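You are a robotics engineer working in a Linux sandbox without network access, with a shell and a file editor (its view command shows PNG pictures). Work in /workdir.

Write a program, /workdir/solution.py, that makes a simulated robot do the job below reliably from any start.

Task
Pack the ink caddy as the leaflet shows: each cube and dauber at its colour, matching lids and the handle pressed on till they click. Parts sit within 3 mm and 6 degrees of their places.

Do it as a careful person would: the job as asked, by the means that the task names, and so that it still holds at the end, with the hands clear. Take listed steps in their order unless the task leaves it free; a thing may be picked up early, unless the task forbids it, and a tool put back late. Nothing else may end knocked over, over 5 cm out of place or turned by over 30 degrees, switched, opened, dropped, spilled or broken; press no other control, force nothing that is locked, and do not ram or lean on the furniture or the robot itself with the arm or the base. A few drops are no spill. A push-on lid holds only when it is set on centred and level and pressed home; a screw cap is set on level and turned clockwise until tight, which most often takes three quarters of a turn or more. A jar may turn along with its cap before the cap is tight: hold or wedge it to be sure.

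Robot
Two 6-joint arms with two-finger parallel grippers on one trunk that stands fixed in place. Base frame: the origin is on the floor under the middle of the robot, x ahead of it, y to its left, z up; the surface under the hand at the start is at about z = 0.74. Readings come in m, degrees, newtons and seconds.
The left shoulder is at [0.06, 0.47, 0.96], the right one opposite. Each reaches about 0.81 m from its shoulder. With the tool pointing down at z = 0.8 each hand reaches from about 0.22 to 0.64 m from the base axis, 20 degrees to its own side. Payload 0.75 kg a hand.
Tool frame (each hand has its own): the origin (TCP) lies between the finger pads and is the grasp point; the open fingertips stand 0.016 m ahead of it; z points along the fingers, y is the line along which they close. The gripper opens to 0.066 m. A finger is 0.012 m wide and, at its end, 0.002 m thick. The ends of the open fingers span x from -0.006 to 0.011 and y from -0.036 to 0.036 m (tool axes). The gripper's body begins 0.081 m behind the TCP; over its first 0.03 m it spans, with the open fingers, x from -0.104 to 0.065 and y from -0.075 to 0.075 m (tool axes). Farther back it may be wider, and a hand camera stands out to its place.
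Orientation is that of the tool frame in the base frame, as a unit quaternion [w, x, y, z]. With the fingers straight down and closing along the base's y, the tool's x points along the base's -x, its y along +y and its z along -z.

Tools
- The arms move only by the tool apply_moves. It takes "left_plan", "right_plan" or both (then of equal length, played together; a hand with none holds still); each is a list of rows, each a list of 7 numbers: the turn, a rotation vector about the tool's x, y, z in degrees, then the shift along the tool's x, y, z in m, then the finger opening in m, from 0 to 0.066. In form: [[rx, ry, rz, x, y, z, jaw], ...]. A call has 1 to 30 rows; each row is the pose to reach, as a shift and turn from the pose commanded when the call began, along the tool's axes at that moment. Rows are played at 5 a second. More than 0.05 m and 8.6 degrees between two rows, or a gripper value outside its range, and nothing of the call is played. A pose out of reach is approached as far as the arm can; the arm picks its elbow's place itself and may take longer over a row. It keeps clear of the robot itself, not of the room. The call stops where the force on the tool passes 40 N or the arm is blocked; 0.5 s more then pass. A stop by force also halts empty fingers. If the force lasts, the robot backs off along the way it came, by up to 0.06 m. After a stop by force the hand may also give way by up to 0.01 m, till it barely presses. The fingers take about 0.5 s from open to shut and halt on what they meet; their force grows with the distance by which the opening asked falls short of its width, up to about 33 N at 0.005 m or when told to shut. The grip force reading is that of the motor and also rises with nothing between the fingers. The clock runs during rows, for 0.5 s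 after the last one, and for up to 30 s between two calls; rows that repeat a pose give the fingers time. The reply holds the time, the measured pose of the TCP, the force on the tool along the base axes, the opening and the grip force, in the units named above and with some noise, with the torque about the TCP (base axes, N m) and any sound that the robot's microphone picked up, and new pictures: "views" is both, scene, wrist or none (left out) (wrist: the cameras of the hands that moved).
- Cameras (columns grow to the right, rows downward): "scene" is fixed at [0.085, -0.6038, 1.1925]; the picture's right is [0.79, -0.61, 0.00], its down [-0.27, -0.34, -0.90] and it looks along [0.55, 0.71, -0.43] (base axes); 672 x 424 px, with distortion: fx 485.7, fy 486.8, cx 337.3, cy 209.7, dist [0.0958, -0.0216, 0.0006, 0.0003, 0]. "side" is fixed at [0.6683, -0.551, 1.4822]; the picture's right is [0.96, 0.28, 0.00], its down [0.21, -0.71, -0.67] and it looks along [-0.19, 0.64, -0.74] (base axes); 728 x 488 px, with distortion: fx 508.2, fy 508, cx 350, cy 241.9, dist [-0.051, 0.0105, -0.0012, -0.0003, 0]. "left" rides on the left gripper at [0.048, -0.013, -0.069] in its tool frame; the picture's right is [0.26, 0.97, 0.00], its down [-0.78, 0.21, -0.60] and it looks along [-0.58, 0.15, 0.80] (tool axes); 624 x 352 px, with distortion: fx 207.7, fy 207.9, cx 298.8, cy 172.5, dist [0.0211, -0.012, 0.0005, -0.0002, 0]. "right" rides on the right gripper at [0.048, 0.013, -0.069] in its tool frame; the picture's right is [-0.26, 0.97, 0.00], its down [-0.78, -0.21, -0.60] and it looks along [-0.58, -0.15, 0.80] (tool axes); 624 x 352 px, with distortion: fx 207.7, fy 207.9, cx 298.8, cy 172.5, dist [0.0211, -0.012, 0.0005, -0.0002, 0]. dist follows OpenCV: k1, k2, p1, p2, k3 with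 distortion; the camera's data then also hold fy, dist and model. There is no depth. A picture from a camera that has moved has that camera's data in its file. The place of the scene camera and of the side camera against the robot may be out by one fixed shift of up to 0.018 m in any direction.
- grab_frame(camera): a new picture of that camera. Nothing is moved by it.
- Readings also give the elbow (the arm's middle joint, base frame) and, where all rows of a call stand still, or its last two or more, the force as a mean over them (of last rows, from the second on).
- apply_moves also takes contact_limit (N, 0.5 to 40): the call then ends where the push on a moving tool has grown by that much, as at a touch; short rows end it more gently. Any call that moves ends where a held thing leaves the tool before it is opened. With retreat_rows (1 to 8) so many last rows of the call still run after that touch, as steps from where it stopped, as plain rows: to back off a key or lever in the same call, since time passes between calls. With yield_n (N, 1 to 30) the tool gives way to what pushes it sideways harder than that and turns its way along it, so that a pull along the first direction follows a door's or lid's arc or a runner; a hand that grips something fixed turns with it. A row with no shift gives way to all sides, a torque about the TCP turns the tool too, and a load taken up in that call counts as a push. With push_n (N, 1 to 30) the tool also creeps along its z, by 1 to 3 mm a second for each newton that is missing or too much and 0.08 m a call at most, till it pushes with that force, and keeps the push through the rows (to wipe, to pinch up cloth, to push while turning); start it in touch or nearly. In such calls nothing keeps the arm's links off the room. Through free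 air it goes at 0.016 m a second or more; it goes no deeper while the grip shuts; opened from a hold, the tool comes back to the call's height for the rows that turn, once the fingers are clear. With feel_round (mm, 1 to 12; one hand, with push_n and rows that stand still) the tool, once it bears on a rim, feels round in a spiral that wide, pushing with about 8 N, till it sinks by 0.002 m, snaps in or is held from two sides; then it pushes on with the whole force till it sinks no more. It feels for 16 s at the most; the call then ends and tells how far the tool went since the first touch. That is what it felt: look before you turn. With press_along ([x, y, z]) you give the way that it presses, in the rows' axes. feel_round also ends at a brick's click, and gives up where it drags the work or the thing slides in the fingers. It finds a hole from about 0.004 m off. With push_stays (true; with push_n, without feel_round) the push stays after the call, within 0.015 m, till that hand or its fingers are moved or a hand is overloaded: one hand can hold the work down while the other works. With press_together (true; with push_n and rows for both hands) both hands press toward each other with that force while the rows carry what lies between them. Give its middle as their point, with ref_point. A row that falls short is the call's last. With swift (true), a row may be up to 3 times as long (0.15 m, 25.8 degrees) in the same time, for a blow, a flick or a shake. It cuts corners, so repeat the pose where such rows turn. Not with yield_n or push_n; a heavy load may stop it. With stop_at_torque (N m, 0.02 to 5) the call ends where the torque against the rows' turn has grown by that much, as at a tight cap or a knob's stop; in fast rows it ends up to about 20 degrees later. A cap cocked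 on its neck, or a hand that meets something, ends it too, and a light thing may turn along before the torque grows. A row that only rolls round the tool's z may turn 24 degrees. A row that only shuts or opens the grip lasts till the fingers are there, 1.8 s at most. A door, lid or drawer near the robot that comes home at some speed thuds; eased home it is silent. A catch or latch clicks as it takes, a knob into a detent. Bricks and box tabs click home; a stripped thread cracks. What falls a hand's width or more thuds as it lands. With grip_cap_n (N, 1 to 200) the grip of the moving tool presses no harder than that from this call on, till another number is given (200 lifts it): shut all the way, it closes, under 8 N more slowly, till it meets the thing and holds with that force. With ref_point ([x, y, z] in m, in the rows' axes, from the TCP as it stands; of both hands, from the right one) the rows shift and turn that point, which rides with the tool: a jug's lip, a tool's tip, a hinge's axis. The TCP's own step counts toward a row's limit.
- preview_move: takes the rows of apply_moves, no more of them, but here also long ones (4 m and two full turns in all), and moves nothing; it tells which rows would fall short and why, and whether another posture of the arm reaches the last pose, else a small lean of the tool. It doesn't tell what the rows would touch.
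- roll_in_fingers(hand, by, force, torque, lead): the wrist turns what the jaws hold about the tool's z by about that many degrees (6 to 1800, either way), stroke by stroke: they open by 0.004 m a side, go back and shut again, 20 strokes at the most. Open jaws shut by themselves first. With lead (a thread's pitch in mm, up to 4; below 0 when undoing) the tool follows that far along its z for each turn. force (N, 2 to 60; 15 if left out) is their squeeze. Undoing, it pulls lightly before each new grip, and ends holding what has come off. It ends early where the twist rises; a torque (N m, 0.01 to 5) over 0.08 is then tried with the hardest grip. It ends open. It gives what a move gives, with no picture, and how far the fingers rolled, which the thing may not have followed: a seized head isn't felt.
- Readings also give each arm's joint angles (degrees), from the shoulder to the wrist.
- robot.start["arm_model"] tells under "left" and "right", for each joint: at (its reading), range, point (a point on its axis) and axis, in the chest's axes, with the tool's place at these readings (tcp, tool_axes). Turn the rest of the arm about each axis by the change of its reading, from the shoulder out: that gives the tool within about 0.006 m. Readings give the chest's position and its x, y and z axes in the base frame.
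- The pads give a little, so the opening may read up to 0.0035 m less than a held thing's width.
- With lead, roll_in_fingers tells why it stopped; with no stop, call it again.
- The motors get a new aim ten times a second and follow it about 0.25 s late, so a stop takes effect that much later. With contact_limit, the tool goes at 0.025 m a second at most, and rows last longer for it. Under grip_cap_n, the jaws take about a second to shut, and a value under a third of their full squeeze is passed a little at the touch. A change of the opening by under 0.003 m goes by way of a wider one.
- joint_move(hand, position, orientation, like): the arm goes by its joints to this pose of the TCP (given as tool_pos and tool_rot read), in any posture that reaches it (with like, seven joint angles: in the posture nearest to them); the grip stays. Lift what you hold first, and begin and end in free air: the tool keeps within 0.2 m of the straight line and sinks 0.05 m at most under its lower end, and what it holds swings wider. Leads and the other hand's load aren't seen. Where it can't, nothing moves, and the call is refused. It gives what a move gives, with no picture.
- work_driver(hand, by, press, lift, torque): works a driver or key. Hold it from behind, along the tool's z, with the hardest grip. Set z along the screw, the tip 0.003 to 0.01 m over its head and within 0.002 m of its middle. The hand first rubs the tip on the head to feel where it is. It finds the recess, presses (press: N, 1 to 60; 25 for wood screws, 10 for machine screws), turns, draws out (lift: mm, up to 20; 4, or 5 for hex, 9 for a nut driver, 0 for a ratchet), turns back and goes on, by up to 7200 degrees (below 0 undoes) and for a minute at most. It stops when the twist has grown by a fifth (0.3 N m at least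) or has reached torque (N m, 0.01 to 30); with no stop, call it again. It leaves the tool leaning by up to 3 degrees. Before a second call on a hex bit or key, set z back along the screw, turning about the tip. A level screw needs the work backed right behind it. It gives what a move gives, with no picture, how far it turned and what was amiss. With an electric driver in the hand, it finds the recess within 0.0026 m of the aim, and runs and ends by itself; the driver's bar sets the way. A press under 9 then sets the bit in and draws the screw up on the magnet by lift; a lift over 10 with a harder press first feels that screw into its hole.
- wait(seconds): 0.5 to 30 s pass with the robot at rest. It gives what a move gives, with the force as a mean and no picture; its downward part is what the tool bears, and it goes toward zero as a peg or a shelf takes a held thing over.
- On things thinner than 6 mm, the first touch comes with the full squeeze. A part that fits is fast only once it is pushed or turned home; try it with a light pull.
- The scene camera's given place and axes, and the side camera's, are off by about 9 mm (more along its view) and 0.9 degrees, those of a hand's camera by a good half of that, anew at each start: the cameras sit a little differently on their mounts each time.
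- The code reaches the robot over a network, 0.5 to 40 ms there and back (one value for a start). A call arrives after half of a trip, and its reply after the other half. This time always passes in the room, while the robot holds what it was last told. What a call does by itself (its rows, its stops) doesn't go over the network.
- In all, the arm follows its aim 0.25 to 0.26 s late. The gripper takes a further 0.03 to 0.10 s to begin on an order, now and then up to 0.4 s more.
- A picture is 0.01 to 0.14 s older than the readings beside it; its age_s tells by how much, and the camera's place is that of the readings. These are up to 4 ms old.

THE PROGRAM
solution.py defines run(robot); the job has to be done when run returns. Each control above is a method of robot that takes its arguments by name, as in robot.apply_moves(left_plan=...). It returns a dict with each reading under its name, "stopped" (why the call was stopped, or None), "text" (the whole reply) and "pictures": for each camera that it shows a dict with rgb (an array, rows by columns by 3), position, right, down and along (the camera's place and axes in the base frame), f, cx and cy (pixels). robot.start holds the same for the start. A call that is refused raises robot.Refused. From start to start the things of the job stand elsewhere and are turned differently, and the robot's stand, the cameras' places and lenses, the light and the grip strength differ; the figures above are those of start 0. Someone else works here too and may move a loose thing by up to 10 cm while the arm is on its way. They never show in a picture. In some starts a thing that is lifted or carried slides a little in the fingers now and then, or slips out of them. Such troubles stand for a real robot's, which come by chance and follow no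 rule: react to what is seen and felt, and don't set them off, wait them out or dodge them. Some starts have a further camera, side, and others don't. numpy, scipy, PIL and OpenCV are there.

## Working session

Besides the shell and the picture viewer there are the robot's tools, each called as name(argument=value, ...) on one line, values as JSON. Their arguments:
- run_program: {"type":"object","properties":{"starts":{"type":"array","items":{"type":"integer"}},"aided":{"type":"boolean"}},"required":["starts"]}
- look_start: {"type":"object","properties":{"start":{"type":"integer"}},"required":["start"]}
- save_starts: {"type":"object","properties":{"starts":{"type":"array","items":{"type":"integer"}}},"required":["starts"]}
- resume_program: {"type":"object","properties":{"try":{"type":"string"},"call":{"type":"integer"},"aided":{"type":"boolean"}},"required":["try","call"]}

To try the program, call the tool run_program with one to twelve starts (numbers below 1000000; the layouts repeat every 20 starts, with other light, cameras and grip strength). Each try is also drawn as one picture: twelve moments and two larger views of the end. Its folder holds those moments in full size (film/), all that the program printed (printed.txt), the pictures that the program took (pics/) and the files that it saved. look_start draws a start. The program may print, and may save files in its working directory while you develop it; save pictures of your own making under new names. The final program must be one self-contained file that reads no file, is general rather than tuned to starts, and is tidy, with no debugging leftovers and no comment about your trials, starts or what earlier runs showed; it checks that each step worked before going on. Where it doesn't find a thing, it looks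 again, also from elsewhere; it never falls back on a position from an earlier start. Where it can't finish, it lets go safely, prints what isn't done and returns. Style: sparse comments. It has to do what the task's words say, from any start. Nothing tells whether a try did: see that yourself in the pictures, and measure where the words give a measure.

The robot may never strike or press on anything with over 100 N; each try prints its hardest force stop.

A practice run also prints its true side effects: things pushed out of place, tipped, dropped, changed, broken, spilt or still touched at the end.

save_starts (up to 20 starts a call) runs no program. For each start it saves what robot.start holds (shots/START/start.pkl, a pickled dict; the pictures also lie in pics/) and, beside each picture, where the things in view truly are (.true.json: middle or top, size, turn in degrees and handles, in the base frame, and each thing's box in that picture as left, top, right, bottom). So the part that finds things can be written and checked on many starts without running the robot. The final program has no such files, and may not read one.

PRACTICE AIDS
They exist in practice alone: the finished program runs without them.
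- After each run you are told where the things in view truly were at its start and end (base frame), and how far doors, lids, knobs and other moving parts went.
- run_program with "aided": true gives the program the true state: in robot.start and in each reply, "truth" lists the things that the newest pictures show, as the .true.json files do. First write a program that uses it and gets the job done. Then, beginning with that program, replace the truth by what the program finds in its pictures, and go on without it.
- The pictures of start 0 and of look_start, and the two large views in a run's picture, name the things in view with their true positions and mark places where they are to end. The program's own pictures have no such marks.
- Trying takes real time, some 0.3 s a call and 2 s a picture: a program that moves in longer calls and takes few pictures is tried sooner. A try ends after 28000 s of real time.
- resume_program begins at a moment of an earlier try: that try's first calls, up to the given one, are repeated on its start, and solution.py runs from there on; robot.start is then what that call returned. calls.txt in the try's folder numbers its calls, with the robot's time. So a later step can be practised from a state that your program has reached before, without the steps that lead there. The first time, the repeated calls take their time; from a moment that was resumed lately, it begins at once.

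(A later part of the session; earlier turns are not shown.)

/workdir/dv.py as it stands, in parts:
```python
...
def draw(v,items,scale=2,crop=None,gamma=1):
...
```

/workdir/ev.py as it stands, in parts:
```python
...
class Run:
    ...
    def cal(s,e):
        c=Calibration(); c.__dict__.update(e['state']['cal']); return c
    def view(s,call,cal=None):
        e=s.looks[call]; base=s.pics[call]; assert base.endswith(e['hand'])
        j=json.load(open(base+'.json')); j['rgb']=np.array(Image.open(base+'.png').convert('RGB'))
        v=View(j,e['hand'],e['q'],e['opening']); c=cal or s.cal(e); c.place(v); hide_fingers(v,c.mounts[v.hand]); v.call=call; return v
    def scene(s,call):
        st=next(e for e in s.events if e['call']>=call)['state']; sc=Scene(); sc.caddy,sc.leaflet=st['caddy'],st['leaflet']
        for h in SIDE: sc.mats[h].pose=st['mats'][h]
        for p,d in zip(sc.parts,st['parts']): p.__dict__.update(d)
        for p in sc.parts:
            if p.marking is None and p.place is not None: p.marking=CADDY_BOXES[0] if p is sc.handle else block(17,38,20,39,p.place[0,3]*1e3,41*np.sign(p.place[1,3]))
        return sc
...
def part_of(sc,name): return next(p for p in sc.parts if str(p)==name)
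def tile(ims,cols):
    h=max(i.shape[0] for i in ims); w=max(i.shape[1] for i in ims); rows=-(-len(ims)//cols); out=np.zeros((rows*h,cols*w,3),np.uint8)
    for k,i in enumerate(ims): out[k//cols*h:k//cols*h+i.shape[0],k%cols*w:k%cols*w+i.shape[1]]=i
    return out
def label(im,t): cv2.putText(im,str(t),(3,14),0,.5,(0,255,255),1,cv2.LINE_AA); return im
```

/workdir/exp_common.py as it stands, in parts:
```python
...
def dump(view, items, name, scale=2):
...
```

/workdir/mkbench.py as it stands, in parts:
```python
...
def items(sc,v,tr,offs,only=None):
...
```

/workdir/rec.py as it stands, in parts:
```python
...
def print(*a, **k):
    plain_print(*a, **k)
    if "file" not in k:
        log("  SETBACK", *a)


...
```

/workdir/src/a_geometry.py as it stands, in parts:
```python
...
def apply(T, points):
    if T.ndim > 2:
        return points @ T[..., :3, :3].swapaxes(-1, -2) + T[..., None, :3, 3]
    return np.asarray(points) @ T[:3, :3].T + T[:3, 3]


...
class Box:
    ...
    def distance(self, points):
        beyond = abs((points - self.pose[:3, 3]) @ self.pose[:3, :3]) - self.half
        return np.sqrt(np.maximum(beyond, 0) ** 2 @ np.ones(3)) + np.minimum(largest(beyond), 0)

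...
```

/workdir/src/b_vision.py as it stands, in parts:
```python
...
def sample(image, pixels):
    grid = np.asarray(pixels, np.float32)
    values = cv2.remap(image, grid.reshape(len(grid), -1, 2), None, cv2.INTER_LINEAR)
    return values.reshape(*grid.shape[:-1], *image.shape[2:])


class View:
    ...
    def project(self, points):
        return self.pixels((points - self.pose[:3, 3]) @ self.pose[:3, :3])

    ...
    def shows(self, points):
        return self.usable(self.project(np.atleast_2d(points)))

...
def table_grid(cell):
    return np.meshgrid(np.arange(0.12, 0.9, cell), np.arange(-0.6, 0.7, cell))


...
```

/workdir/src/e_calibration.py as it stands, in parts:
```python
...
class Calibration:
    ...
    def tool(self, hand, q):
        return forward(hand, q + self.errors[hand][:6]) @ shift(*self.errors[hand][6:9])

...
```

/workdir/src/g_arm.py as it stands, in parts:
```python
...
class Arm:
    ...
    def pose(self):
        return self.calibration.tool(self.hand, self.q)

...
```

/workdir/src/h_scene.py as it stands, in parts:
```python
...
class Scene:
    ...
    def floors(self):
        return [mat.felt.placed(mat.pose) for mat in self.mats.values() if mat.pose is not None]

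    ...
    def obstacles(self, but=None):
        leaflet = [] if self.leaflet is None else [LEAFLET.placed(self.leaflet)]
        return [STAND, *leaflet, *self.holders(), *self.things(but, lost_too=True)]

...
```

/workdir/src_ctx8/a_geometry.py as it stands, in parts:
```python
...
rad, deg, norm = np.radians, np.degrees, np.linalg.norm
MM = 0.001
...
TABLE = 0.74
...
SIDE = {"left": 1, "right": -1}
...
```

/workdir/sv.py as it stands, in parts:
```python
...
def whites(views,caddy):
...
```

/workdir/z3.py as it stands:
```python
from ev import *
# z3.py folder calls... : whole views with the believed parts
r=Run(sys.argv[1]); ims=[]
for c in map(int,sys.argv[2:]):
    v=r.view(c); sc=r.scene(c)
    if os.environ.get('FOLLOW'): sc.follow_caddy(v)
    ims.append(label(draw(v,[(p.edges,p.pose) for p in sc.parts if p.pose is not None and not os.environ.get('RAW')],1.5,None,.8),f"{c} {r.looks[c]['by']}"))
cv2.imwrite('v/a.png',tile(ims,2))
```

View /workdir/v/a.png

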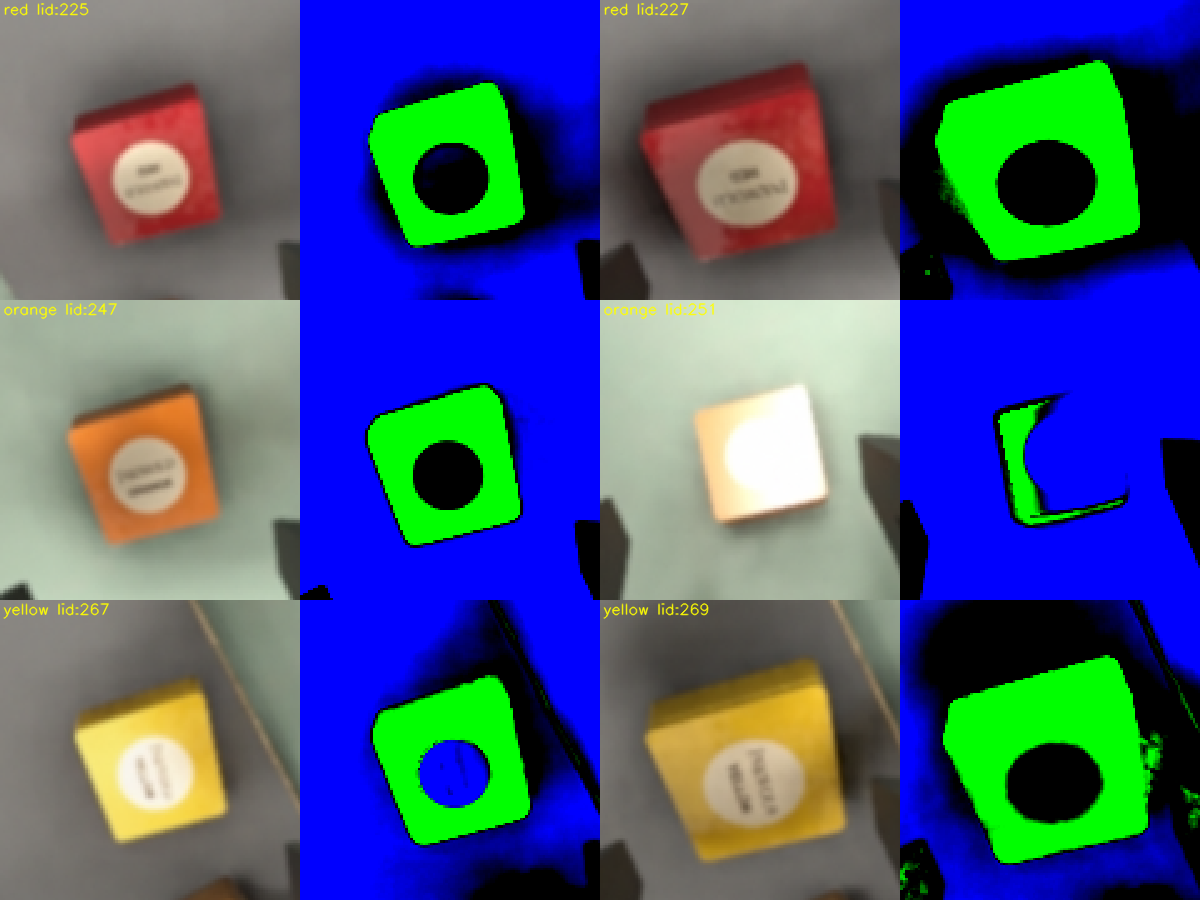

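```bash
cd /workdir && export OMP_NUM_THREADS=1; cat > b6.py <<'E'
from ev import *
seen=set(); data={}
spots=np.array([(u, v, 20) for u in (-88, -28, 28, 88) for v in (-72, -60, -45, 45, 60, 72)] + [(u, 0, 32) for u in (-72, -28, 28, 72)])*MM
for folder in sorted(os.listdir('runs'))[::-1]:
    if folder[:3] not in ('026','027') or folder[4:] in seen: continue
    seen.add(folder[4:]); r=Run(folder)
    adv=[e for e in r.events if e['kind']=='advance']
    if not adv: continue
    sc=r.scene(adv[0]['call']); cal=r.cal(adv[0])
    for h in SIDE:
        deck,table,finger=[],[],[]
        for c,e in r.looks.items():
            if c<adv[0]['call'] and e['hand']==h:
                v=r.view(c,cal); P=apply(sc.caddy,spots); ok=v.shows(P)&(norm(P-v.pose[:3,3],axis=1)<.35)
                deck.append(sample(v.rgb,v.project(P))[ok])
                x,y=table_grid(.02); G=np.stack([x,y,0*x+TABLE],-1).reshape(-1,3)
                free=np.min([b.distance(G) for b in sc.floors()+sc.obstacles()],0)>.03; G=G[free&(G[:,0]<.62)&(G[:,0]>.22)&(abs(G[:,1])<.45)]
                table.append(sample(v.rgb,v.project(G))[v.shows(G)])
        first=deck[0]; deck=np.vstack(deck); table=np.vstack(table); un=deck[deck.max(1)<245]; ut=table[table.max(1)<245]
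        ch=lambda a:np.median(a/a.mean(1,keepdims=True),0) if len(a) else np.zeros(3)
        w=cal.whites[h]; data[folder,h]=deck,table
        print(folder[9:],h[0],f"first {(first.max(1)<245).sum()}/{len(first)} all {len(un)}/{len(deck)}",'now',w/w.mean(),int(w.mean()),'pool',ch(un),int(np.median(deck.mean(1))),'table/pool',ch(ut)/np.maximum(ch(un),.01),int(np.median(table.mean(1))))
pickle.dump(data,open('v/whites.pkl','wb'))
E
python b6.py
```

```text
58 l first 27/27 all 51/72 now [1.06 1.02 0.92] 203 pool [1.06 1.02 0.92] 213 table/pool [0.91 1.05 1.05] 147
58 r first 11/26 all 20/74 now [1.06 1.01 0.93] 239 pool [1.06 1.01 0.93] 243 table/pool [0.9  1.05 1.07] 163
56 l first 11/28 all 42/75 now [1.05 1.02 0.93] 238 pool [1.04 1.02 0.94] 231 table/pool [0.92 1.05 1.04] 149
56 r first 5/23 all 22/69 now [1.07 1.   0.93] 252 pool [1.07 1.   0.93] 243 table/pool [0.9  1.05 1.06] 176
55 l first 24/28 all 64/68 now [1.07 1.02 0.91] 223 pool [1.07 1.02 0.92] 219 table/pool [0.91 1.05 1.04] 126
55 r first 26/26 all 80/80 now [1.11 1.01 0.88] 195 pool [1.11 1.01 0.87] 195 table/pool [0.91 1.05 1.06] 131
53 l first 24/24 all 56/75 now [1.1  1.02 0.88] 185 pool [1.1  1.02 0.88] 209 table/pool [0.91 1.05 1.05] 138
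53 r first 10/27 all 38/72 now [1.15 1.01 0.83] 226 pool [1.15 1.02 0.84] 212 table/pool [0.91 1.06 1.06] 144
51 l first 21/21 all 44/70 now [1.09 1.01 0.9 ] 207 pool [1.09 1.   0.9 ] 220 table/pool [0.91 1.05 1.05] 159
51 r first 5/25 all 48/68 now [1.04 1.02 0.95] 254 pool [1.03 1.02 0.95] 224 table/pool [0.91 1.05 1.05] 169
47 l first 20/28 all 32/80 now [1.03 1.   0.97] 237 pool [1.03 1.   0.96] 244 table/pool [0.9  1.05 1.06] 175
47 r first 5/28 all 14/67 now [1.03 1.01 0.96] 254 pool [1.03 1.01 0.96] 254 table/pool [0.9  1.05 1.06] 183
41 l first 6/27 all 19/71 now [1.06 1.02 0.92] 248 pool [1.05 1.02 0.92] 244 table/pool [0.91 1.05 1.06] 173
41 r first 0/22 all 17/92 now [1.01 1.01 0.98] 252 pool [1.08 1.02 0.9 ] 246 table/pool [0.91 1.05 1.05] 182
39 l first 23/23 all 75/75 now [1.04 1.01 0.95] 220 pool [1.03 1.01 0.95] 223 table/pool [0.93 1.05 1.03] 148
39 r first 24/24 all 43/67 now [1.03 1.01 0.96] 228 pool [1.04 1.01 0.94] 230 table/pool [0.94 1.04 1.02] 171
34 l first 15/27 all 20/72 now [1.07 1.01 0.92] 228 pool [1.07 1.01 0.91] 246 table/pool [0.91 1.05 1.05] 160
34 r first 8/27 all 15/70 now [1.09 1.01 0.9 ] 249 pool [1.09 1.01 0.89] 243 table/pool [0.91 1.05 1.06] 174
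30 l first 1/23 all 12/61 now [1.11 1.02 0.88] 242 pool [1.11 1.02 0.87] 235 table/pool [0.9  1.05 1.06] 141
30 r first 15/22 all 44/87 now [1.09 1.02 0.9 ] 219 pool [1.1  1.02 0.89] 224 table/pool [0.9  1.05 1.06] 150
29 l first 26/27 all 46/69 now [1.03 1.02 0.96] 233 pool [1.02 1.02 0.96] 238 table/pool [0.92 1.05 1.04] 164
29 r first 18/21 all 57/68 now [1.05 1.01 0.93] 226 pool [1.07 1.01 0.92] 220 table/pool [0.91 1.05 1.05] 177
22 l first 27/27 all 69/69 now [1.07 1.01 0.92] 222 pool [1.06 1.01 0.92] 222 table/pool [0.94 1.05 1.02] 157
22 r first 28/28 all 64/68 now [1.03 1.   0.97] 228 pool [1.05 1.   0.94] 210 table/pool [0.92 1.05 1.04] 162
37 l first 28/28 all 75/75 now [1.01 1.02 0.97] 211 pool [1.01 1.02 0.98] 211 table/pool [0.94 1.06 1.  ] 143
37 r first 28/28 all 58/65 now [1.07 1.   0.94] 224 pool [1.09 1.   0.91] 217 table/pool [0.93 1.05 1.03] 158
32 l first 10/26 all 16/78 now [1.09 1.   0.9 ] 236 pool [1.09 1.   0.9 ] 244 table/pool [0.9  1.05 1.07] 164
32 r first 5/24 all 29/74 now [1.1 1.  0.9] 237 pool [1.1  1.   0.91] 236 table/pool [0.91 1.05 1.06] 159
28 l first 14/21 all 35/66 now [1.07 0.99 0.94] 227 pool [1.06 0.99 0.95] 233 table/pool [0.91 1.05 1.05] 160
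28 r first 8/22 all 35/68 now [1.05 1.01 0.94] 240 pool [1.05 1.01 0.95] 236 table/pool [0.91 1.05 1.05] 175
26 l first 24/24 all 60/60 now [1.05 1.04 0.92] 203 pool [1.03 1.04 0.93] 212 table/pool [0.94 1.05 1.01] 157
26 r first 4/21 all 7/82 now [1.13 1.02 0.85] 240 pool [1.14 1.02 0.84] 241 table/pool [0.9  1.05 1.08] 190
25 l first 25/25 all 38/67 now [1.05 1.01 0.94] 222 pool [1.05 1.01 0.94] 230 table/pool [0.92 1.05 1.03] 147
25 r first 15/25 all 65/83 now [1.06 1.02 0.93] 230 pool [1.05 1.02 0.93] 223 table/pool [0.91 1.05 1.05] 149
24 l first 12/28 all 48/73 now [1.1  1.02 0.89] 230 pool [1.09 1.02 0.9 ] 227 table/pool [0.91 1.05 1.05] 150
24 r first 25/25 all 56/64 now [1.07 1.02 0.91] 223 pool [1.08 1.02 0.9 ] 218 table/pool [0.92 1.05 1.05] 152
20 l first 27/27 all 66/76 now [1.08 1.   0.92] 202 pool [1.08 1.   0.92] 212 table/pool [0.91 1.05 1.05] 132
20 r first 28/28 all 66/71 now [1.09 1.01 0.9 ] 205 pool [1.1  1.01 0.89] 205 table/pool [0.91 1.05 1.06] 140
```

```bash
cd /workdir && grep -n "advance handle" runs/027_start56/log.txt | head -2; awk '$1>=455' runs/027_start56/log.txt | cut -c1-210 | head -150
```

```text
278: 440  850.8   116 advance handle 1 caddy [329.8  40.9]
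282: 445  866.7   118 advance handle 2 caddy [329.8  40.9]
 458  891.4   121     held 0.29 [-1.7  0.  -2.9][-0.1 -0.  -0.3]
 461  893.7   123     held 0.37 [-1.7 -0.   0.6][ 0.  -1.5 -0.6]
 464  896.1   124     held 0.35 [-1.8 -0.  -2.8][ 0.1  0.1 -0.3]
 467  898.1   125     held 0.34 [-0.3 -0.1 -1.7][ 0.4 -1.4  0.2]
 468  900.9   125     settled [-0.   0.3  0.5]
 469  902.7   125     work [-1.5  0.6  9.6][0.1 0.2 0.2] [0.3, 0.2, 6.1]
 470  904.9   125     work [-5.8 -0.8  4.9][ 0.3  0.6 -0.1] [-0.6, -6.7, 19.7]
 471  906.0   125     work [-8.1 -1.6  1.6][ 0.3  0.7 -0.2] [1.5, -3.8, 24.5]
 472  907.1   125     work [-9.7 -1.2  0.2][ 0.4  1.  -0. ] [0.3, -4.1, 25.5]
 473  908.3   125     work [-9.8 -0.7 -0.3][0.5 1.  0. ] [1.0, -1.9, 27.3]
 478  913.8   125     fit follow_caddy 0.97 61 [-2.7 -0.4  1.5][-0.1 -0.2  0.5]
 478  913.8   126     held 0.25 [ 0.3 -0.  -5. ][ 0.1 -3.2  0.5]
 481  915.8   126     fit follow_caddy 0.96 69 [-2.6 -0.6  1.7][ 0.1 -0.   0.5]
 481  915.8   127     held 0.33 [ 0.8 -0.  -0.1][0.2 0.7 0.1]
 484  917.8   127     fit follow_caddy 0.96 75 [-2.5 -1.   1.6][ 0.1 -0.2  0.4]
 484  917.8   128     held 0.28 [-2.5 -0.  -8.7][ 0.2 -0.9 -0.1]
 487  920.2   128     fit follow_caddy 0.96 60 [-2.7 -0.4  1.8][-0.  -0.1  0.4]
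 487  920.2   129     held 0.35 [2.5 0.  5.4][-0.1  0.4  0.4]
 491  925.8   129     settled [-0.1  0.5 -0. ]
 492  927.6   130     work [-3.   3.2  5.7][ 0.4  0.7 -0.2] [0.2, -1.3, 5.7]
 493  930.0   130     work [-6.5  0.9  1.3][ 0.4  0.8 -0.2] [-0.1, -5.1, 19.5]
 494  931.1   130     work [-7.8  1.   0.2][ 0.4  0.9 -0.2] [0.7, -3.8, 22.2]
 495  932.3   130     work [-9.4  1.3 -1. ][ 0.5  1.2 -0.1] [0.0, -7.6, 22.2]
 496  933.4   130     work [-10.    2.1  -1.4][ 0.6  1.4 -0.1] [-2.4, -7.5, 23.5]
 499  938.3   130   press handle
 504  957.9   130     fit follow_caddy 0.96 53 [ 3.2 -1.6 -1.3][-0.2 -0.2  0. ]
 505  959.5   130     settled [-0.4  0.4  1.3]
 506  961.2   130     work miss [4.8 0.3 7. ] [-1.4, 2.1, 14.9]
 507  962.6   130     work miss [ 0.8 -1.3  6.1] [0.8, -4.9, 20.0]
 508  963.9   130     work miss [-1.1 -1.9  5.6] [1.1, -6.6, 26.5]
 509  965.3   130     work miss [-4.2 -2.6  5.1] [2.9, -11.1, 33.3]
 511  968.8   130   SETBACK handle, it isn't firmly in its place
 513  971.9   130 advance handle 3 caddy [329.7  41.1]
 589 1219.7   191   found handle [334.4  16.9 784.2] 
 589 1219.7   191   move handle right pitch 15.0 open 29 from [334.4  16.9 784.2] tilt 0 lean 15 PACK lean 15
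 592 1230.7   194     update  [ 5.4  6.4 21.2][0.4 0.3 1.9]  ['handle moved 23']
 592 1230.7   194   SETBACK handle, things are not as they were last seen
 594 1236.1   194 advance handle 4 caddy [329.7  41.1]
 594 1236.1   194   move handle right pitch 15.0 open 29 from [328.7  22.9 805.4] tilt 0 lean 15 PACK lean 15
 596 1237.8   196     update  [-3.  -0.4 -1. ][-0.   0.1  0.3]  []
 598 1241.8   197     close 0.59 [ 0.1  0.3 -0.2][-0.  -0.  -0.8] 
 600 1245.5   197     work miss [ 0.1 -0.  -0.1] [1.2, 2.4, 1.9]
 601 1246.6   197     gripped 0.0153
 607 1258.7   198     held 0.32 [ 1.2 -0.  -3.4][-0.1 -0.3  0.6]
 610 1260.8   199     held 0.32 [ 3.6  0.  -1.4][ 0.1 -2.6  1.1]
 613 1262.7   199     fit follow_caddy 0.95 74 [-2.7 -0.8  1.5][ 0.2 -0.1  0.4]
 613 1262.7   200     held 0.31 [-0.2  0.  -6. ][0.1 1.3 0.3]
 616 1264.7   200     fit follow_caddy 0.86 96 [ 3.   0.6 -1.4][-0.2 -0.1 -0.4]
 616 1264.7   200     fit follow_caddy 0.98 64 [-2.9 -0.3  1.6][0.1 0.  0.4]
 616 1264.7   201     held 0.39 [ 2.4 -0.   5.2][0.5 0.6 0.1]
 620 1270.1   201     settled [-1.4  1.5  0.1]
 621 1271.8   201     work [ 4.2  1.  11.9][-0.1 -0.7  0.1] [2.5, 12.7, 10.8]
 626 1277.1   201     fit follow_caddy 0.78 90 [ 5.7 -0.3 -0.4][-0.3 -0.  -0.7]
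 626 1277.1   201     fit follow_caddy 0.94 55 [-2.7  0.2  1.7][0.1 0.  0.3]
 626 1277.1   202     held 0.31 [ 3.2 -0.  -3. ][ 0.4 -2.8  1.1]
 629 1279.3   202     fit follow_caddy 0.72 94 [3.5 0.3 5.6][-0.2  3.2 -0.4]
 629 1279.3   202     fit follow_caddy 0.93 68 [-2.5 -0.2  7.7][0.  2.8 0.1]
 629 1279.3   202     held 0.29 [ 0.3 -0.1  0.6][ 0.6  0.3 -0. ]
 632 1281.3   203     fit follow_caddy 0.76 85 [ 3.4  0.9 -0. ][-0.1 -0.  -0.4]
 632 1281.3   203     fit follow_caddy 0.93 66 [-2.8 -0.5  1.9][ 0.1 -0.1  0. ]
 632 1281.3   203     held 0.39 [-1.   0.  -0.8][  0.  -14.7  -0.1]
 635 1283.4   203     fit follow_caddy 0.96 78 [-2.6 -0.7  1.6][ 0.2 -0.1  0.3]
 635 1283.4   204     held 0.41 [-3.7 -0.  -0.7][ -0.4 -15.   -0.7]
 639 1289.0   204     settled [-0.5  0.7  2. ]
 640 1291.0   204     work [ 3.9  1.  13.7][-0.4 -0.7  0. ] [0.9, 6.9, 8.0]
 645 1296.2   204     fit follow_caddy 0.69 92 [7.4 0.6 0.4][-0.1  0.  -0.4]
 645 1296.2   205     held 0.35 [ 0.6  0.  -0.6][ -0.4 -12.3   0.2]
 648 1298.2   205     fit follow_caddy 0.96 69 [-2.7 -0.3  1.8][-0.  -0.1  0.2]
 648 1298.2   206     held 0.30 [ 1.2 -0.  -1.2][ 0.2 -2.9  0.3]
 651 1300.2   206     fit follow_caddy 0.96 53 [-2.6 -0.2  1.9][-0.1 -0.   0.1]
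 651 1300.2   207     held 0.33 [0.9 0.  0.9][ -0.3 -14.1   0.3]
 654 1302.3   208     held 0.31 [-1.2 -0.1 -4. ][ 0.3  1.2 -0. ]
 658 1307.9   208     settled [-0.8  1.6  2.2]
 659 1309.8   208     work [ 2.9  1.8 12.5][ 0.1 -0.5  0.5] [-2.9, 1.9, 7.7]
 664 1315.0   208     fit follow_caddy 0.73 73 [ 4.7 -0.2  1. ][-0.2  0.1 -0.3]
 664 1315.0   209     held 0.28 [ 2.   0.  -0.2][0.  0.5 0.4]
 667 1317.2   210     held 0.34 [3.7 0.1 1.3][ -0.2 -13.5   0.9]
 670 1319.1   210     fit follow_caddy 0.35 42 [5.3 0.4 0.6][ 0.9 -1.  -1.2]
 670 1319.1   210     fit follow_caddy 0.28 36 [2.6 0.6 1.8][ 0.2 -1.3 -0.8]
 670 1319.1   210     fit follow_caddy 0.39 57 [4.9 2.4 2.8][0.1 1.1 1.4]
 670 1319.1   210     fit follow_caddy 0.25 31 [ 3.1 -0.1  2.6][0.2 1.2 0.4]
 670 1319.1   210     fit follow_caddy 0.20 24 [-0.1 -0.2  1.3][0.2 0.6 0.9]
 670 1319.1   210     fit follow_caddy 0.17 23 [-1.1 -1.2  0.6][ 0.  -1.2 -0.8]
 670 1319.1   210     fit follow_caddy 0.22 23 [ 0.8 -1.4  0.8][0.4 1.2 1.4]
 670 1319.1   210     fit follow_caddy 0.33 30 [ 1.5 -0.3  2.5][-0.8  0.8  1.4]
 670 1319.1   210     fit follow_caddy 0.63 81 [5.  0.1 3.5][-0.3  1.3  1.2]
 670 1319.1   210     fit follow_caddy 0.95 71 [-2.6  0.1  4.1][0.1 1.2 0.1]
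 670 1319.1   211     held 0.32 [-0.6 -0.  -4.5][-0.  -3.   0.1]
 673 1321.9   211     fit follow_caddy 0.77 79 [ 3.  -0.2  1.3][-0.2  0.2 -0.1]
 673 1321.9   212     held 0.29 [-2.3  0.  -1.2][-0.4  0.3 -0.4]
 675 1325.5   212   SETBACK handle, the right arm was held up
 683 1348.7   215     held 0.77 [0.6 0.1 1.9][ 0.9 -9.1  0.5]
 685 1352.9   215     work miss [-0.7 -0.4  1.1] [-0.7, 0.6, 12.1]
 688 1356.9   215 advance handle 5 caddy [333.2  59.5]
 688 1356.9   215   move handle right pitch 15.0 open 29 from [ 340.  -300.   785.5] tilt 0 lean 15 PACK lean 15
 690 1358.8   216     update  [-14.6   0.2  -0.7][0.1 0.2 0.4]  ['handle moved 14']
 690 1358.8   216   SETBACK handle, things are not as they were last seen
 692 1363.2   216 advance handle 6 caddy [333.2  59.5]
 692 1363.2   216   move handle right pitch 15.0 open 29 from [ 327.5 -307.1  784.8] tilt 0 lean 15 PACK lean 15
 694 1365.0   216     update  [-0.4  0.3  0.4][ 0.1  0.  -0. ]  []
 696 1366.7   218     close 0.76 [-0.1  0.5 -0.5][-0.2  0.1  0.1] 
 698 1370.5   218     work miss [ 0.2 -0.2 -0.6] [1.3, 0.0, 3.4]
 699 1372.1   218     gripped 0.015
 705 1387.8   218     fit follow_caddy 0.80 89 [ 2.8  0.6 -1.5][-0.3 -0.1 -0.5]
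 705 1387.8   218     fit follow_caddy 0.95 62 [-3.  -0.4  1.8][0.1 0.  0.5]
 705 1387.8   219     held 0.76 [-1.   0.  -2.2][-0.1 -0.4 -0.4]
 706 1389.8   219     settled [-0.3  0.2 -0.3]
 707 1391.4   219     work [-1.9  0.9  5.8][-0.1  0.6  0.4] [1.3, 1.2, 3.4]
 708 1393.7   219    HEARD snap STOP None
 708 1393.7   219     work [-1.   0.3  1.2][-0.2  0.5  0.4] [3.4, 4.5, 15.8]
 711 1398.6   219     packed handle 
 711 1398.6   219 inspect
 716 1419.6   219     not seated red lid None
 716 1419.6   219     not seated orange lid None
 716 1419.6   219     not seated yellow lid None
 716 1419.6   219     not seated purple lid None
 716 1419.6   219     seatfit red dauber 0.00 [0. 0. 0.][0. 0. 0.]
 716 1419.6   219     not seated red dauber None
 716 1419.6   219     seatfit orange dauber 0.00 [0. 0. 0.][0. 0. 0.]
 716 1419.6   219     not seated orange dauber None
 716 1419.6   219     seatfit yellow dauber 0.00 [0. 0. 0.][0. 0. 0.]
 716 1419.6   219     not seated yellow dauber None
 716 1419.6   220     seatfit purple dauber 0.00 [0. 0. 0.][0. 0. 0.]
 716 1419.6   220     not seated purple dauber False
 718 1423.8   220     not seated purple lid None
 718 1423.8   220     seatfit red dauber 0.00 [0. 0. 0.][-0.  0. -0.]
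 718 1423.8   220     not seated red dauber None
 718 1423.8   220     seatfit orange dauber 0.00 [0. 0. 0.][-0.  0. -0.]
 718 1423.8   220     not seated orange dauber None
 718 1423.8   220     seatfit yellow dauber 0.00 [0. 0. 0.][-0.  0. -0.]
 718 1423.8   220     not seated yellow dauber None
 718 1423.8   220     seatfit purple dauber 0.00 [0. 0. 0.][-0.  0. -0.]
 718 1423.8   220     not seated purple dauber False
 721 1436.0   220     seatfit red dauber 0.00 [0. 0. 0.][ 0. -0.  0.]
 721 1436.0   220     not seated red dauber None
 721 1436.0   220     seatfit orange dauber 0.00 [0. 0. 0.][ 0. -0.  0.]
 721 1436.0   220     not seated orange dauber None
 721 1436.0   220     seatfit yellow dauber 0.00 [0. 0. 0.][ 0. -0.  0.]
 721 1436.0   220     not seated yellow dauber None
 721 1436.0   220     seatfit purple dauber 0.00 [0. 0. 0.][ 0. -0.  0.]
 721 1436.0   220     not seated purple dauber False
 723 1439.7   221     seatfit red dauber 0.00 [0. 0. 0.][-0.  0. -0.]
 723 1439.7   221     not seated red dauber None
 723 1439.7   221     seatfit orange dauber 0.00 [0. 0. 0.][-0.  0. -0.]
 723 1439.7   221     not seated orange dauber None
 723 1439.7   221     seatfit yellow dauber 0.00 [0. 0. 0.][-0.  0. -0.]
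 723 1439.7   221     not seated yellow dauber None
 723 1439.7   221     seatfit purple dauber 0.13 [-0.1 -1.   0.1][ 1.1 -0.1  0. ]
 723 1439.7   221     not seated purple dauber False
 725 1443.2   221     seatfit purple dauber 0.19 [ 1.4 -0.9  0.1][ 0.8  1.  -0. ]
```

```bash
cd /workdir && export OMP_NUM_THREADS=1; awk '$1>=436 && $1<=459' runs/027_start56/log.txt | cut -c1-210; cat > b7.py <<'E'
from ev import *
# b7.py folder calls... : whole views with the load of either hand drawn
r=Run(sys.argv[1]); ims=[]
for c in map(int,sys.argv[2:]):
    v=r.view(c); e=r.looks[c]; sc=r.scene(c); cal=r.cal(e); items=[]
    for h,a in e['state']['arms'].items():
        if a['load']: items.append((part_of(sc,a['load']).edges,cal.tool(h,a['q'])@a['hold']))
    ims.append(label(draw(v,items,1.25,None,.8),f"{c} {e['hand']} {e['by']}"))
cv2.imwrite('v/a.png',tile(ims,2))
E
python - <<'E'
from ev import *
r=Run('027_start56'); print([(c,e['hand'],e['by']) for c,e in r.looks.items() if 440<c<510])
E
```

```text
 438  847.3   116     seatfit purple dauber 0.66 [ 0.3  0.  -0.4][-0.1 -0.1 -0. ]
 438  847.3   116     packed purple dauber err [-4.6  0.6  0. ] tilt 0/0
 438  847.3   116 inspect
 440  850.8   116   doubts []
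 440  850.8   116 advance handle 1 caddy [329.8  40.9]
 440  850.8   116   move handle right pitch 15.0 open 29 from [ 594.7 -229.   794.5] tilt 0 lean 15 PACK lean 15
 443  862.4   118     update  [15.6 -2.7  0. ][-0.1  0.   0.3]  ['handle moved 16']
 443  862.4   118   SETBACK handle, things are not as they were last seen
 445  866.7   118 advance handle 2 caddy [329.8  40.9]
 445  866.7   118   move handle right pitch 15.0 open 29 from [ 597.9 -213.4  794.5] tilt 0 lean 15 PACK lean 15
 447  868.6   119     update  [ 0.9  0.4 -0.2][-0.1  0.  -0. ]  []
 449  871.2   120     close 0.56 [-0.  -0.2 -0.9][-0.1  0.   0. ] 
 451  874.5   120     work miss [0.3 0.7 2.1] [1.7, -0.5, 2.5]
 452  875.6   120     gripped 0.0147
 458  891.4   121     held 0.29 [-1.7  0.  -2.9][-0.1 -0.  -0.3]
[(443, 'right', 'pick'), (447, 'right', 'pick'), (449, 'right', 'pick'), (457, 'right', 'hover'), (458, 'left', 'hover'), (460, 'right', 'hover'), (461, 'left', 'hover'), (463, 'right', 'hover'), (464, 'left', 'hover'), (466, 'right', 'hover'), (467, 'left', 'hover'), (477, 'right', 'hover'), (478, 'left', 'hover'), (480, 'right', 'hover'), (481, 'left', 'hover'), (483, 'right', 'hover'), (484, 'left', 'hover'), (486, 'right', 'hover'), (487, 'left', 'hover'), (504, 'left', 'press')]
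```

```bash
cd /workdir && export OMP_NUM_THREADS=1; python z3.py 027_start56 443 447; cp v/a.png v/b.png; python b7.py 027_start56 449 457 458 467 478 504
```

```text
(no output)
```

View /workdir/v/b.png

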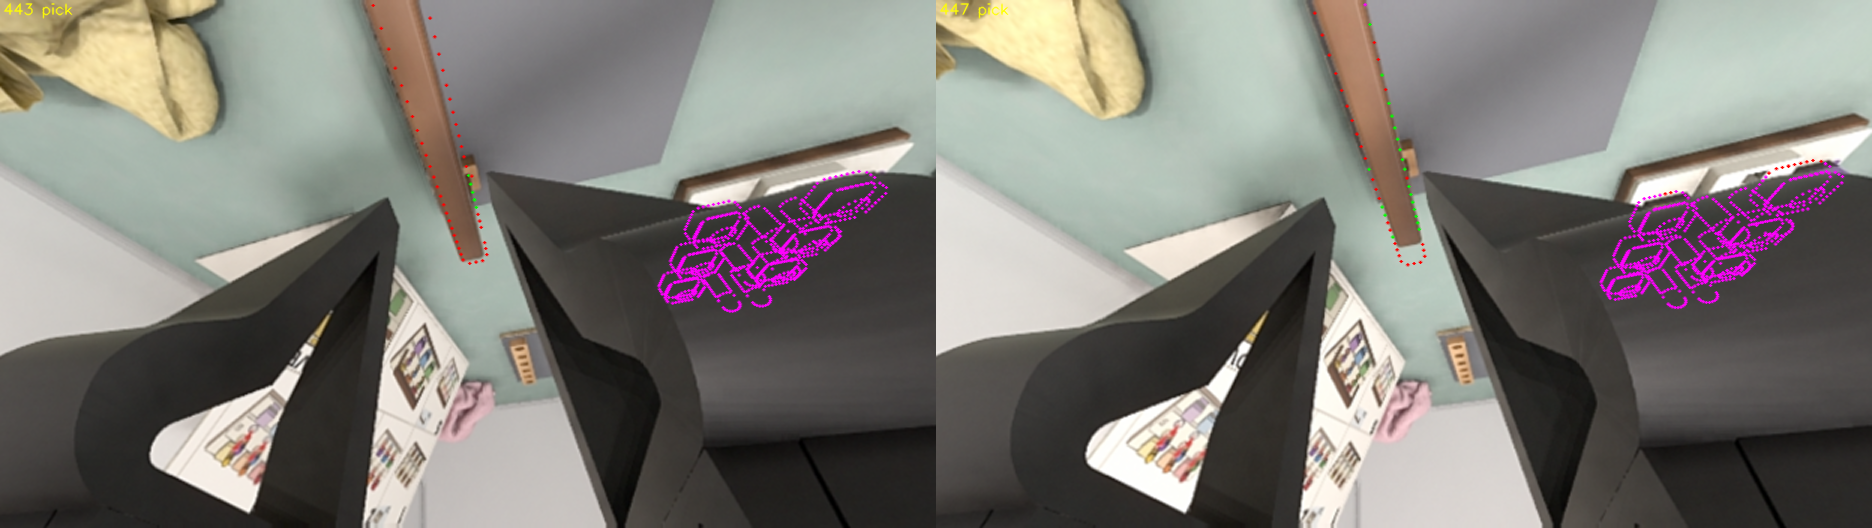

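View /workdir/v/a.png

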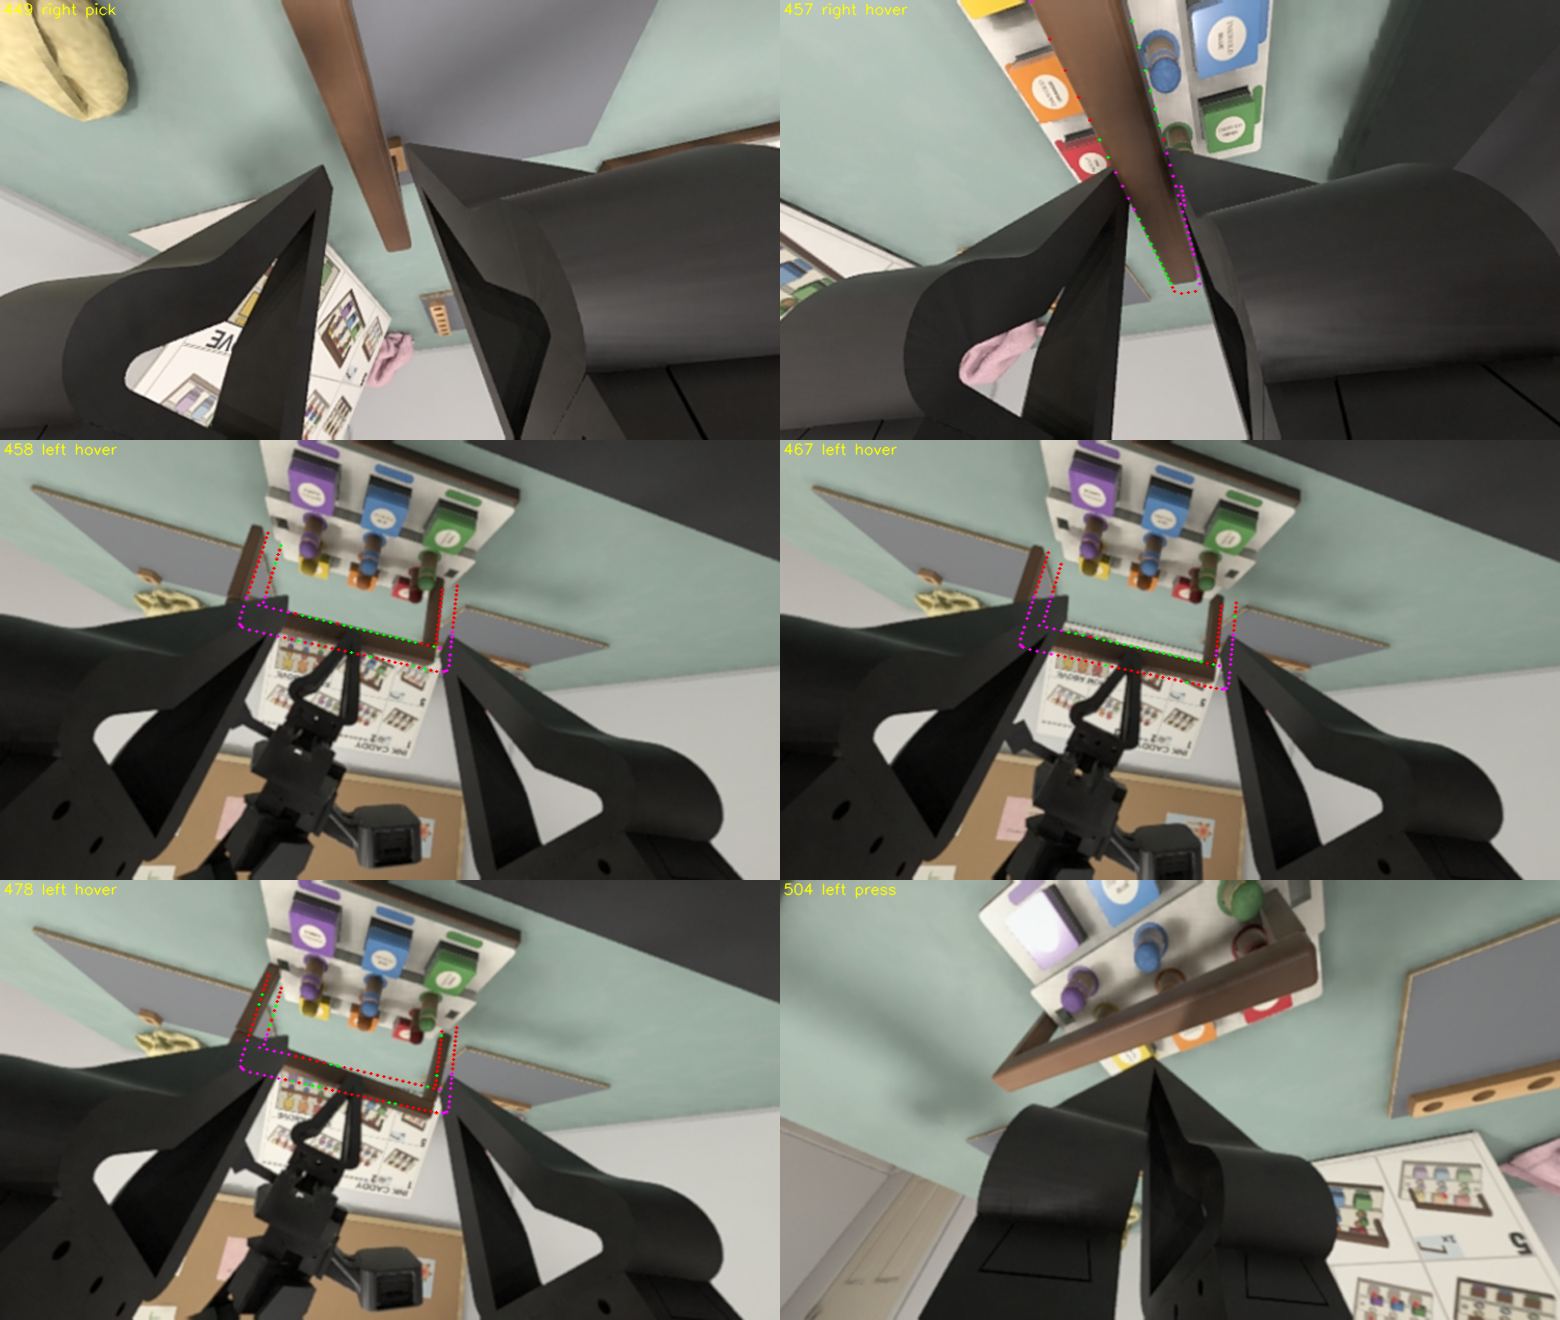

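```bash
cd /workdir && export OMP_NUM_THREADS=1; awk '$1>=725' runs/027_start56/log.txt | cut -c1-210 | head -40; grep -nE "^ *7(3[0-9]|4[0-5]) " runs/027_start56/calls.txt | cut -c1-160; for s in 026_start20 026_start22 026_start24 026_start25 026_start26 026_start28 026_start29 026_start30 026_start32 026_start34 026_start37 027_start22 027_start29 027_start30 027_start34 027_start47 027_start51 027_start55 027_start58; do echo $s $(awk '/advance handle/{f=1} f&&/update|close|held|work \[|HEARD/' runs/$s/log.txt | cut -c18-62 | sed 's/\]\[.*//' | tr -s ' ' | tr '\n' ';' | cut -c1-250); done
```

```text
 725 1443.2   221     seatfit purple dauber 0.19 [ 1.4 -0.9  0.1][ 0.8  1.  -0. ]
 725 1443.2   221     not seated purple dauber False
 727 1446.7   221     seatfit purple dauber 0.00 [0. 0. 0.][0. 0. 0.]
 727 1446.7   221     not seated purple dauber False
 729 1451.7   221     seatfit purple dauber 0.00 [0.7 0.1 0. ][-0.1  0.7  0. ]
 729 1451.7   221     not seated purple dauber False
 731 1458.2   222     seatfit purple dauber 0.00 [0. 0. 0.][-0.  0. -0.]
 731 1458.2   222     not seated purple dauber None
 731 1458.2   222   doubts ['purple dauber']
 731 1458.2   222 advance purple dauber 2 caddy [331.9  59.5]
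 733 1463.5   222   SETBACK purple dauber, the left arm was held up
 735 1466.5   222 advance purple dauber 3 caddy [331.9  59.5]
 737 1470.5   222   SETBACK purple dauber, the left arm was held up
 739 1473.6   222 advance purple dauber 4 caddy [331.9  59.5]
 741 1477.3   222   SETBACK purple dauber, the left arm was held up
 743 1480.4   223 advance purple dauber 5 caddy [331.9  59.5]
 745 1484.2   223   SETBACK purple dauber, the left arm was held up
 747 1487.3   223 advance purple dauber 6 caddy [331.9  59.5]
 749 1491.0   223   SETBACK purple dauber, the left arm was held up
 751 1494.1   223 advance purple dauber 7 caddy [331.9  59.5]
 753 1497.8   223   SETBACK purple dauber, the left arm was held up
 755 1500.9   223 advance purple dauber 8 caddy [331.9  59.5]
 757 1504.6   223   SETBACK purple dauber, the left arm was held up
 759 1507.7   224 advance purple dauber 9 caddy [331.9  59.5]
 761 1511.4   224   SETBACK purple dauber, the left arm was held up
 763 1514.5   224 advance purple dauber 10 caddy [331.9  59.5]
 765 1518.2   224   SETBACK purple dauber, the left arm was held up
 767 1521.3   224 advance purple dauber 11 caddy [331.9  59.5]
 769 1525.1   224   SETBACK purple dauber, the left arm was held up
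 771 1528.2   224 advance purple dauber 12 caddy [331.9  59.5]
 773 1531.8   224   SETBACK purple dauber, the left arm was held up
 776 1541.4   225   SETBACK Not packed: purple dauber
 776 1541.4   225 end
730:730 1458.2 s apply_moves
731:731 1458.2 s grab_frame
732:732 1462.7 s apply_moves
733:733 1463.5 s joint_move
734:734 1464.6 s apply_moves
735:735 1466.5 s apply_moves
736:736 1469.7 s apply_moves
737:737 1470.5 s joint_move
738:738 1471.6 s apply_moves
739:739 1473.6 s apply_moves
740:740 1476.5 s apply_moves
741:741 1477.3 s joint_move
742:742 1478.4 s apply_moves
743:743 1480.4 s apply_moves
744:744 1483.4 s apply_moves
745:745 1484.2 s joint_move
026_start20 update [-1.5 -2.2 -0.3; close 0.79 [ 1.6 0.5 -1. ; held 0.67 [-0.2 0.1 -2. ; work [-1.4 0.6 6.6; HEARD snap STOP None; work [-1.2 0.1 1. ;
026_start22 update [0. 0.3 0.6; close 0.78 [ 0.9 -0.4 -0.3; held 0.64 [ 0.7 0. -1.3; work [-1.5 0.9 7.8; HEARD snap STOP None; work [-1.1 0.2 -1.8; HEARD None STOP stopped in row 14 (left h;
026_start24 update [-0. 1.6 0.9; close 0.69 [-0.5 -0.1 -0.3; held 0.58 [-1.6 -0.1 -1.9; work [-0.9 -1.3 6.9; HEARD snap STOP None; work [ 0.7 -0.2 0.5;
026_start25 update [-1. 1.3 -1. ; close 0.74 [ 0.4 -0.4 -0.2; held 0.64 [-0.1 -0.1 -1.6; work [-0.9 0.8 6.3; HEARD snap STOP None; work [-0.5 -0.4 -1.3;
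026_start26 update [-0.9 0.8 1.2; close 0.72 [ 0.1 -0.3 -0.4; held 0.61 [-1.3 0. -2.1; work [-1.7 -0.8 6.6; HEARD snap STOP None; work [ 0.1 -0.5 0.8;
026_start28 update [ 1.5 -2.1 1.1; close 0.57 [ 3.6 -0.6 -1.2; held 0.71 [-4.1 0.3 -3. ; update [ 3.1 -0.1 1.1; close 0.79 [ 1.2 -0.3 -0.3; held 0.67 [ 0.1 -0. 3.4; work [-1. -1. 6.; HEARD snap STOP None; work [-0.1 -0.1 1. ;
026_start29 update [ 1. -1.6 -0.5; close 0.68 [ 1.3 1.2 -0.3; held 0.65 [ 1.8 -0.1 -1. ; work [-2.3 1.4 6.1; HEARD snap STOP None; work [-0.3 0.1 -2. ; HEARD None STOP stopped in row 15 (left h;
026_start30 update [-0.4 -0.2 -0.2; close 0.66 [ 0.3 -0.1 -0.7; held 0.67 [-0.9 0.1 -1.3; work [-0.9 1.2 7.1; HEARD snap STOP None; work [-0.4 1.1 -1.6; HEARD None STOP stopped in row 11 (right ; HEARD None STOP stopped in row 7 (left ha; HEARD None STOP stoppe
026_start32 update [-0.6 -0.7 -0.5; close 0.74 [ 0.8 -0.4 -0.7; held 0.66 [-0.6 0. -2.1; work [-1.7 0.7 7. ; HEARD snap STOP None; work [-1.1 0.6 1.1;
026_start34 update [-1.3 -0.3 -0.1; close 0.78 [-1.2 -0. 0.3; held 0.66 [-1.7 -0.2 -1.5; work [-2. 0.3 6.9; HEARD snap STOP None; work [-0.7 -0. 0.9; HEARD None STOP stopped in row 13 (left h;
026_start37 update [ 0.4 -0.1 0.2; close 0.69 [ 0.1 1.2 -0.3; held 0.68 [-0.6 0. -2.5; work [-0.9 0.6 6.1; HEARD snap STOP None; work [-0.4 -0.4 1.2;
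027_start22 update [0.2 0.1 0.6; close 0.75 [ 0.7 -0.4 -0.4; held 0.68 [-0.7 -0. -3.6; work [-1.1 0.3 6. ; HEARD snap STOP None; work [-0.4 -0.3 1.1;
027_start29 update [ 0.7 -0.6 0.4; close 0.71 [ 1. -0. -0.7; held 0.71 [-0.4 0. -2.8; work [-2. 0.8 5.7; HEARD snap STOP None; work [-0.4 -0.5 0.9;
027_start30 update [-1.1 -1.8 -0.7; close 0.68 [-0. -0.2 -0.1; held 0.71 [ 0.4 -0. -2.3; work [-1.5 2. 5. ; HEARD snap STOP None; work [-0.2 -0.7 0.5;
027_start34 update [-0.9 0.1 0.2; close 0.77 [-0.2 -0.4 0. ; held 0.70 [-0.7 -0.2 -0.9; work [-0.3 0.4 9. ; HEARD snap STOP None; work [ 0.2 -0.2 -0.4;
027_start47 update [-3.3 -1. 0.2; close 0.69 [ 1.5 0.3 -0.8; held 0.74 [-1.3 -0.1 -1.5; work [-1.2 0.9 6.3; HEARD snap STOP None; work [-0.6 -0.1 0.8;
027_start51 update [-1.1 -0.2 0.2; close 0.75 [ 0.6 -0.4 -0.6; held 0.67 [-1.2 -0. -2.7; work [-1.8 -1.4 6.2; HEARD snap STOP None; work [0. 0. 0.8;
027_start55 update [1.8 0.3 0.6; close 0.69 [0.6 1.1 0.2; held 0.65 [ 1.2 0.1 -0.9; work [-0.9 0.9 6.5; HEARD snap STOP None; work [-0.9 -0. -1.3;
027_start58 update [ 8.7 -2.4 -0.7; close 0.67 [-7.7 -0.4 -1.7; held 0.67 [ 2.3 0.2 -2. ; work [-1.2 1.6 8.3; HEARD snap STOP None; work [-0.9 0.3 -1.6;
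```

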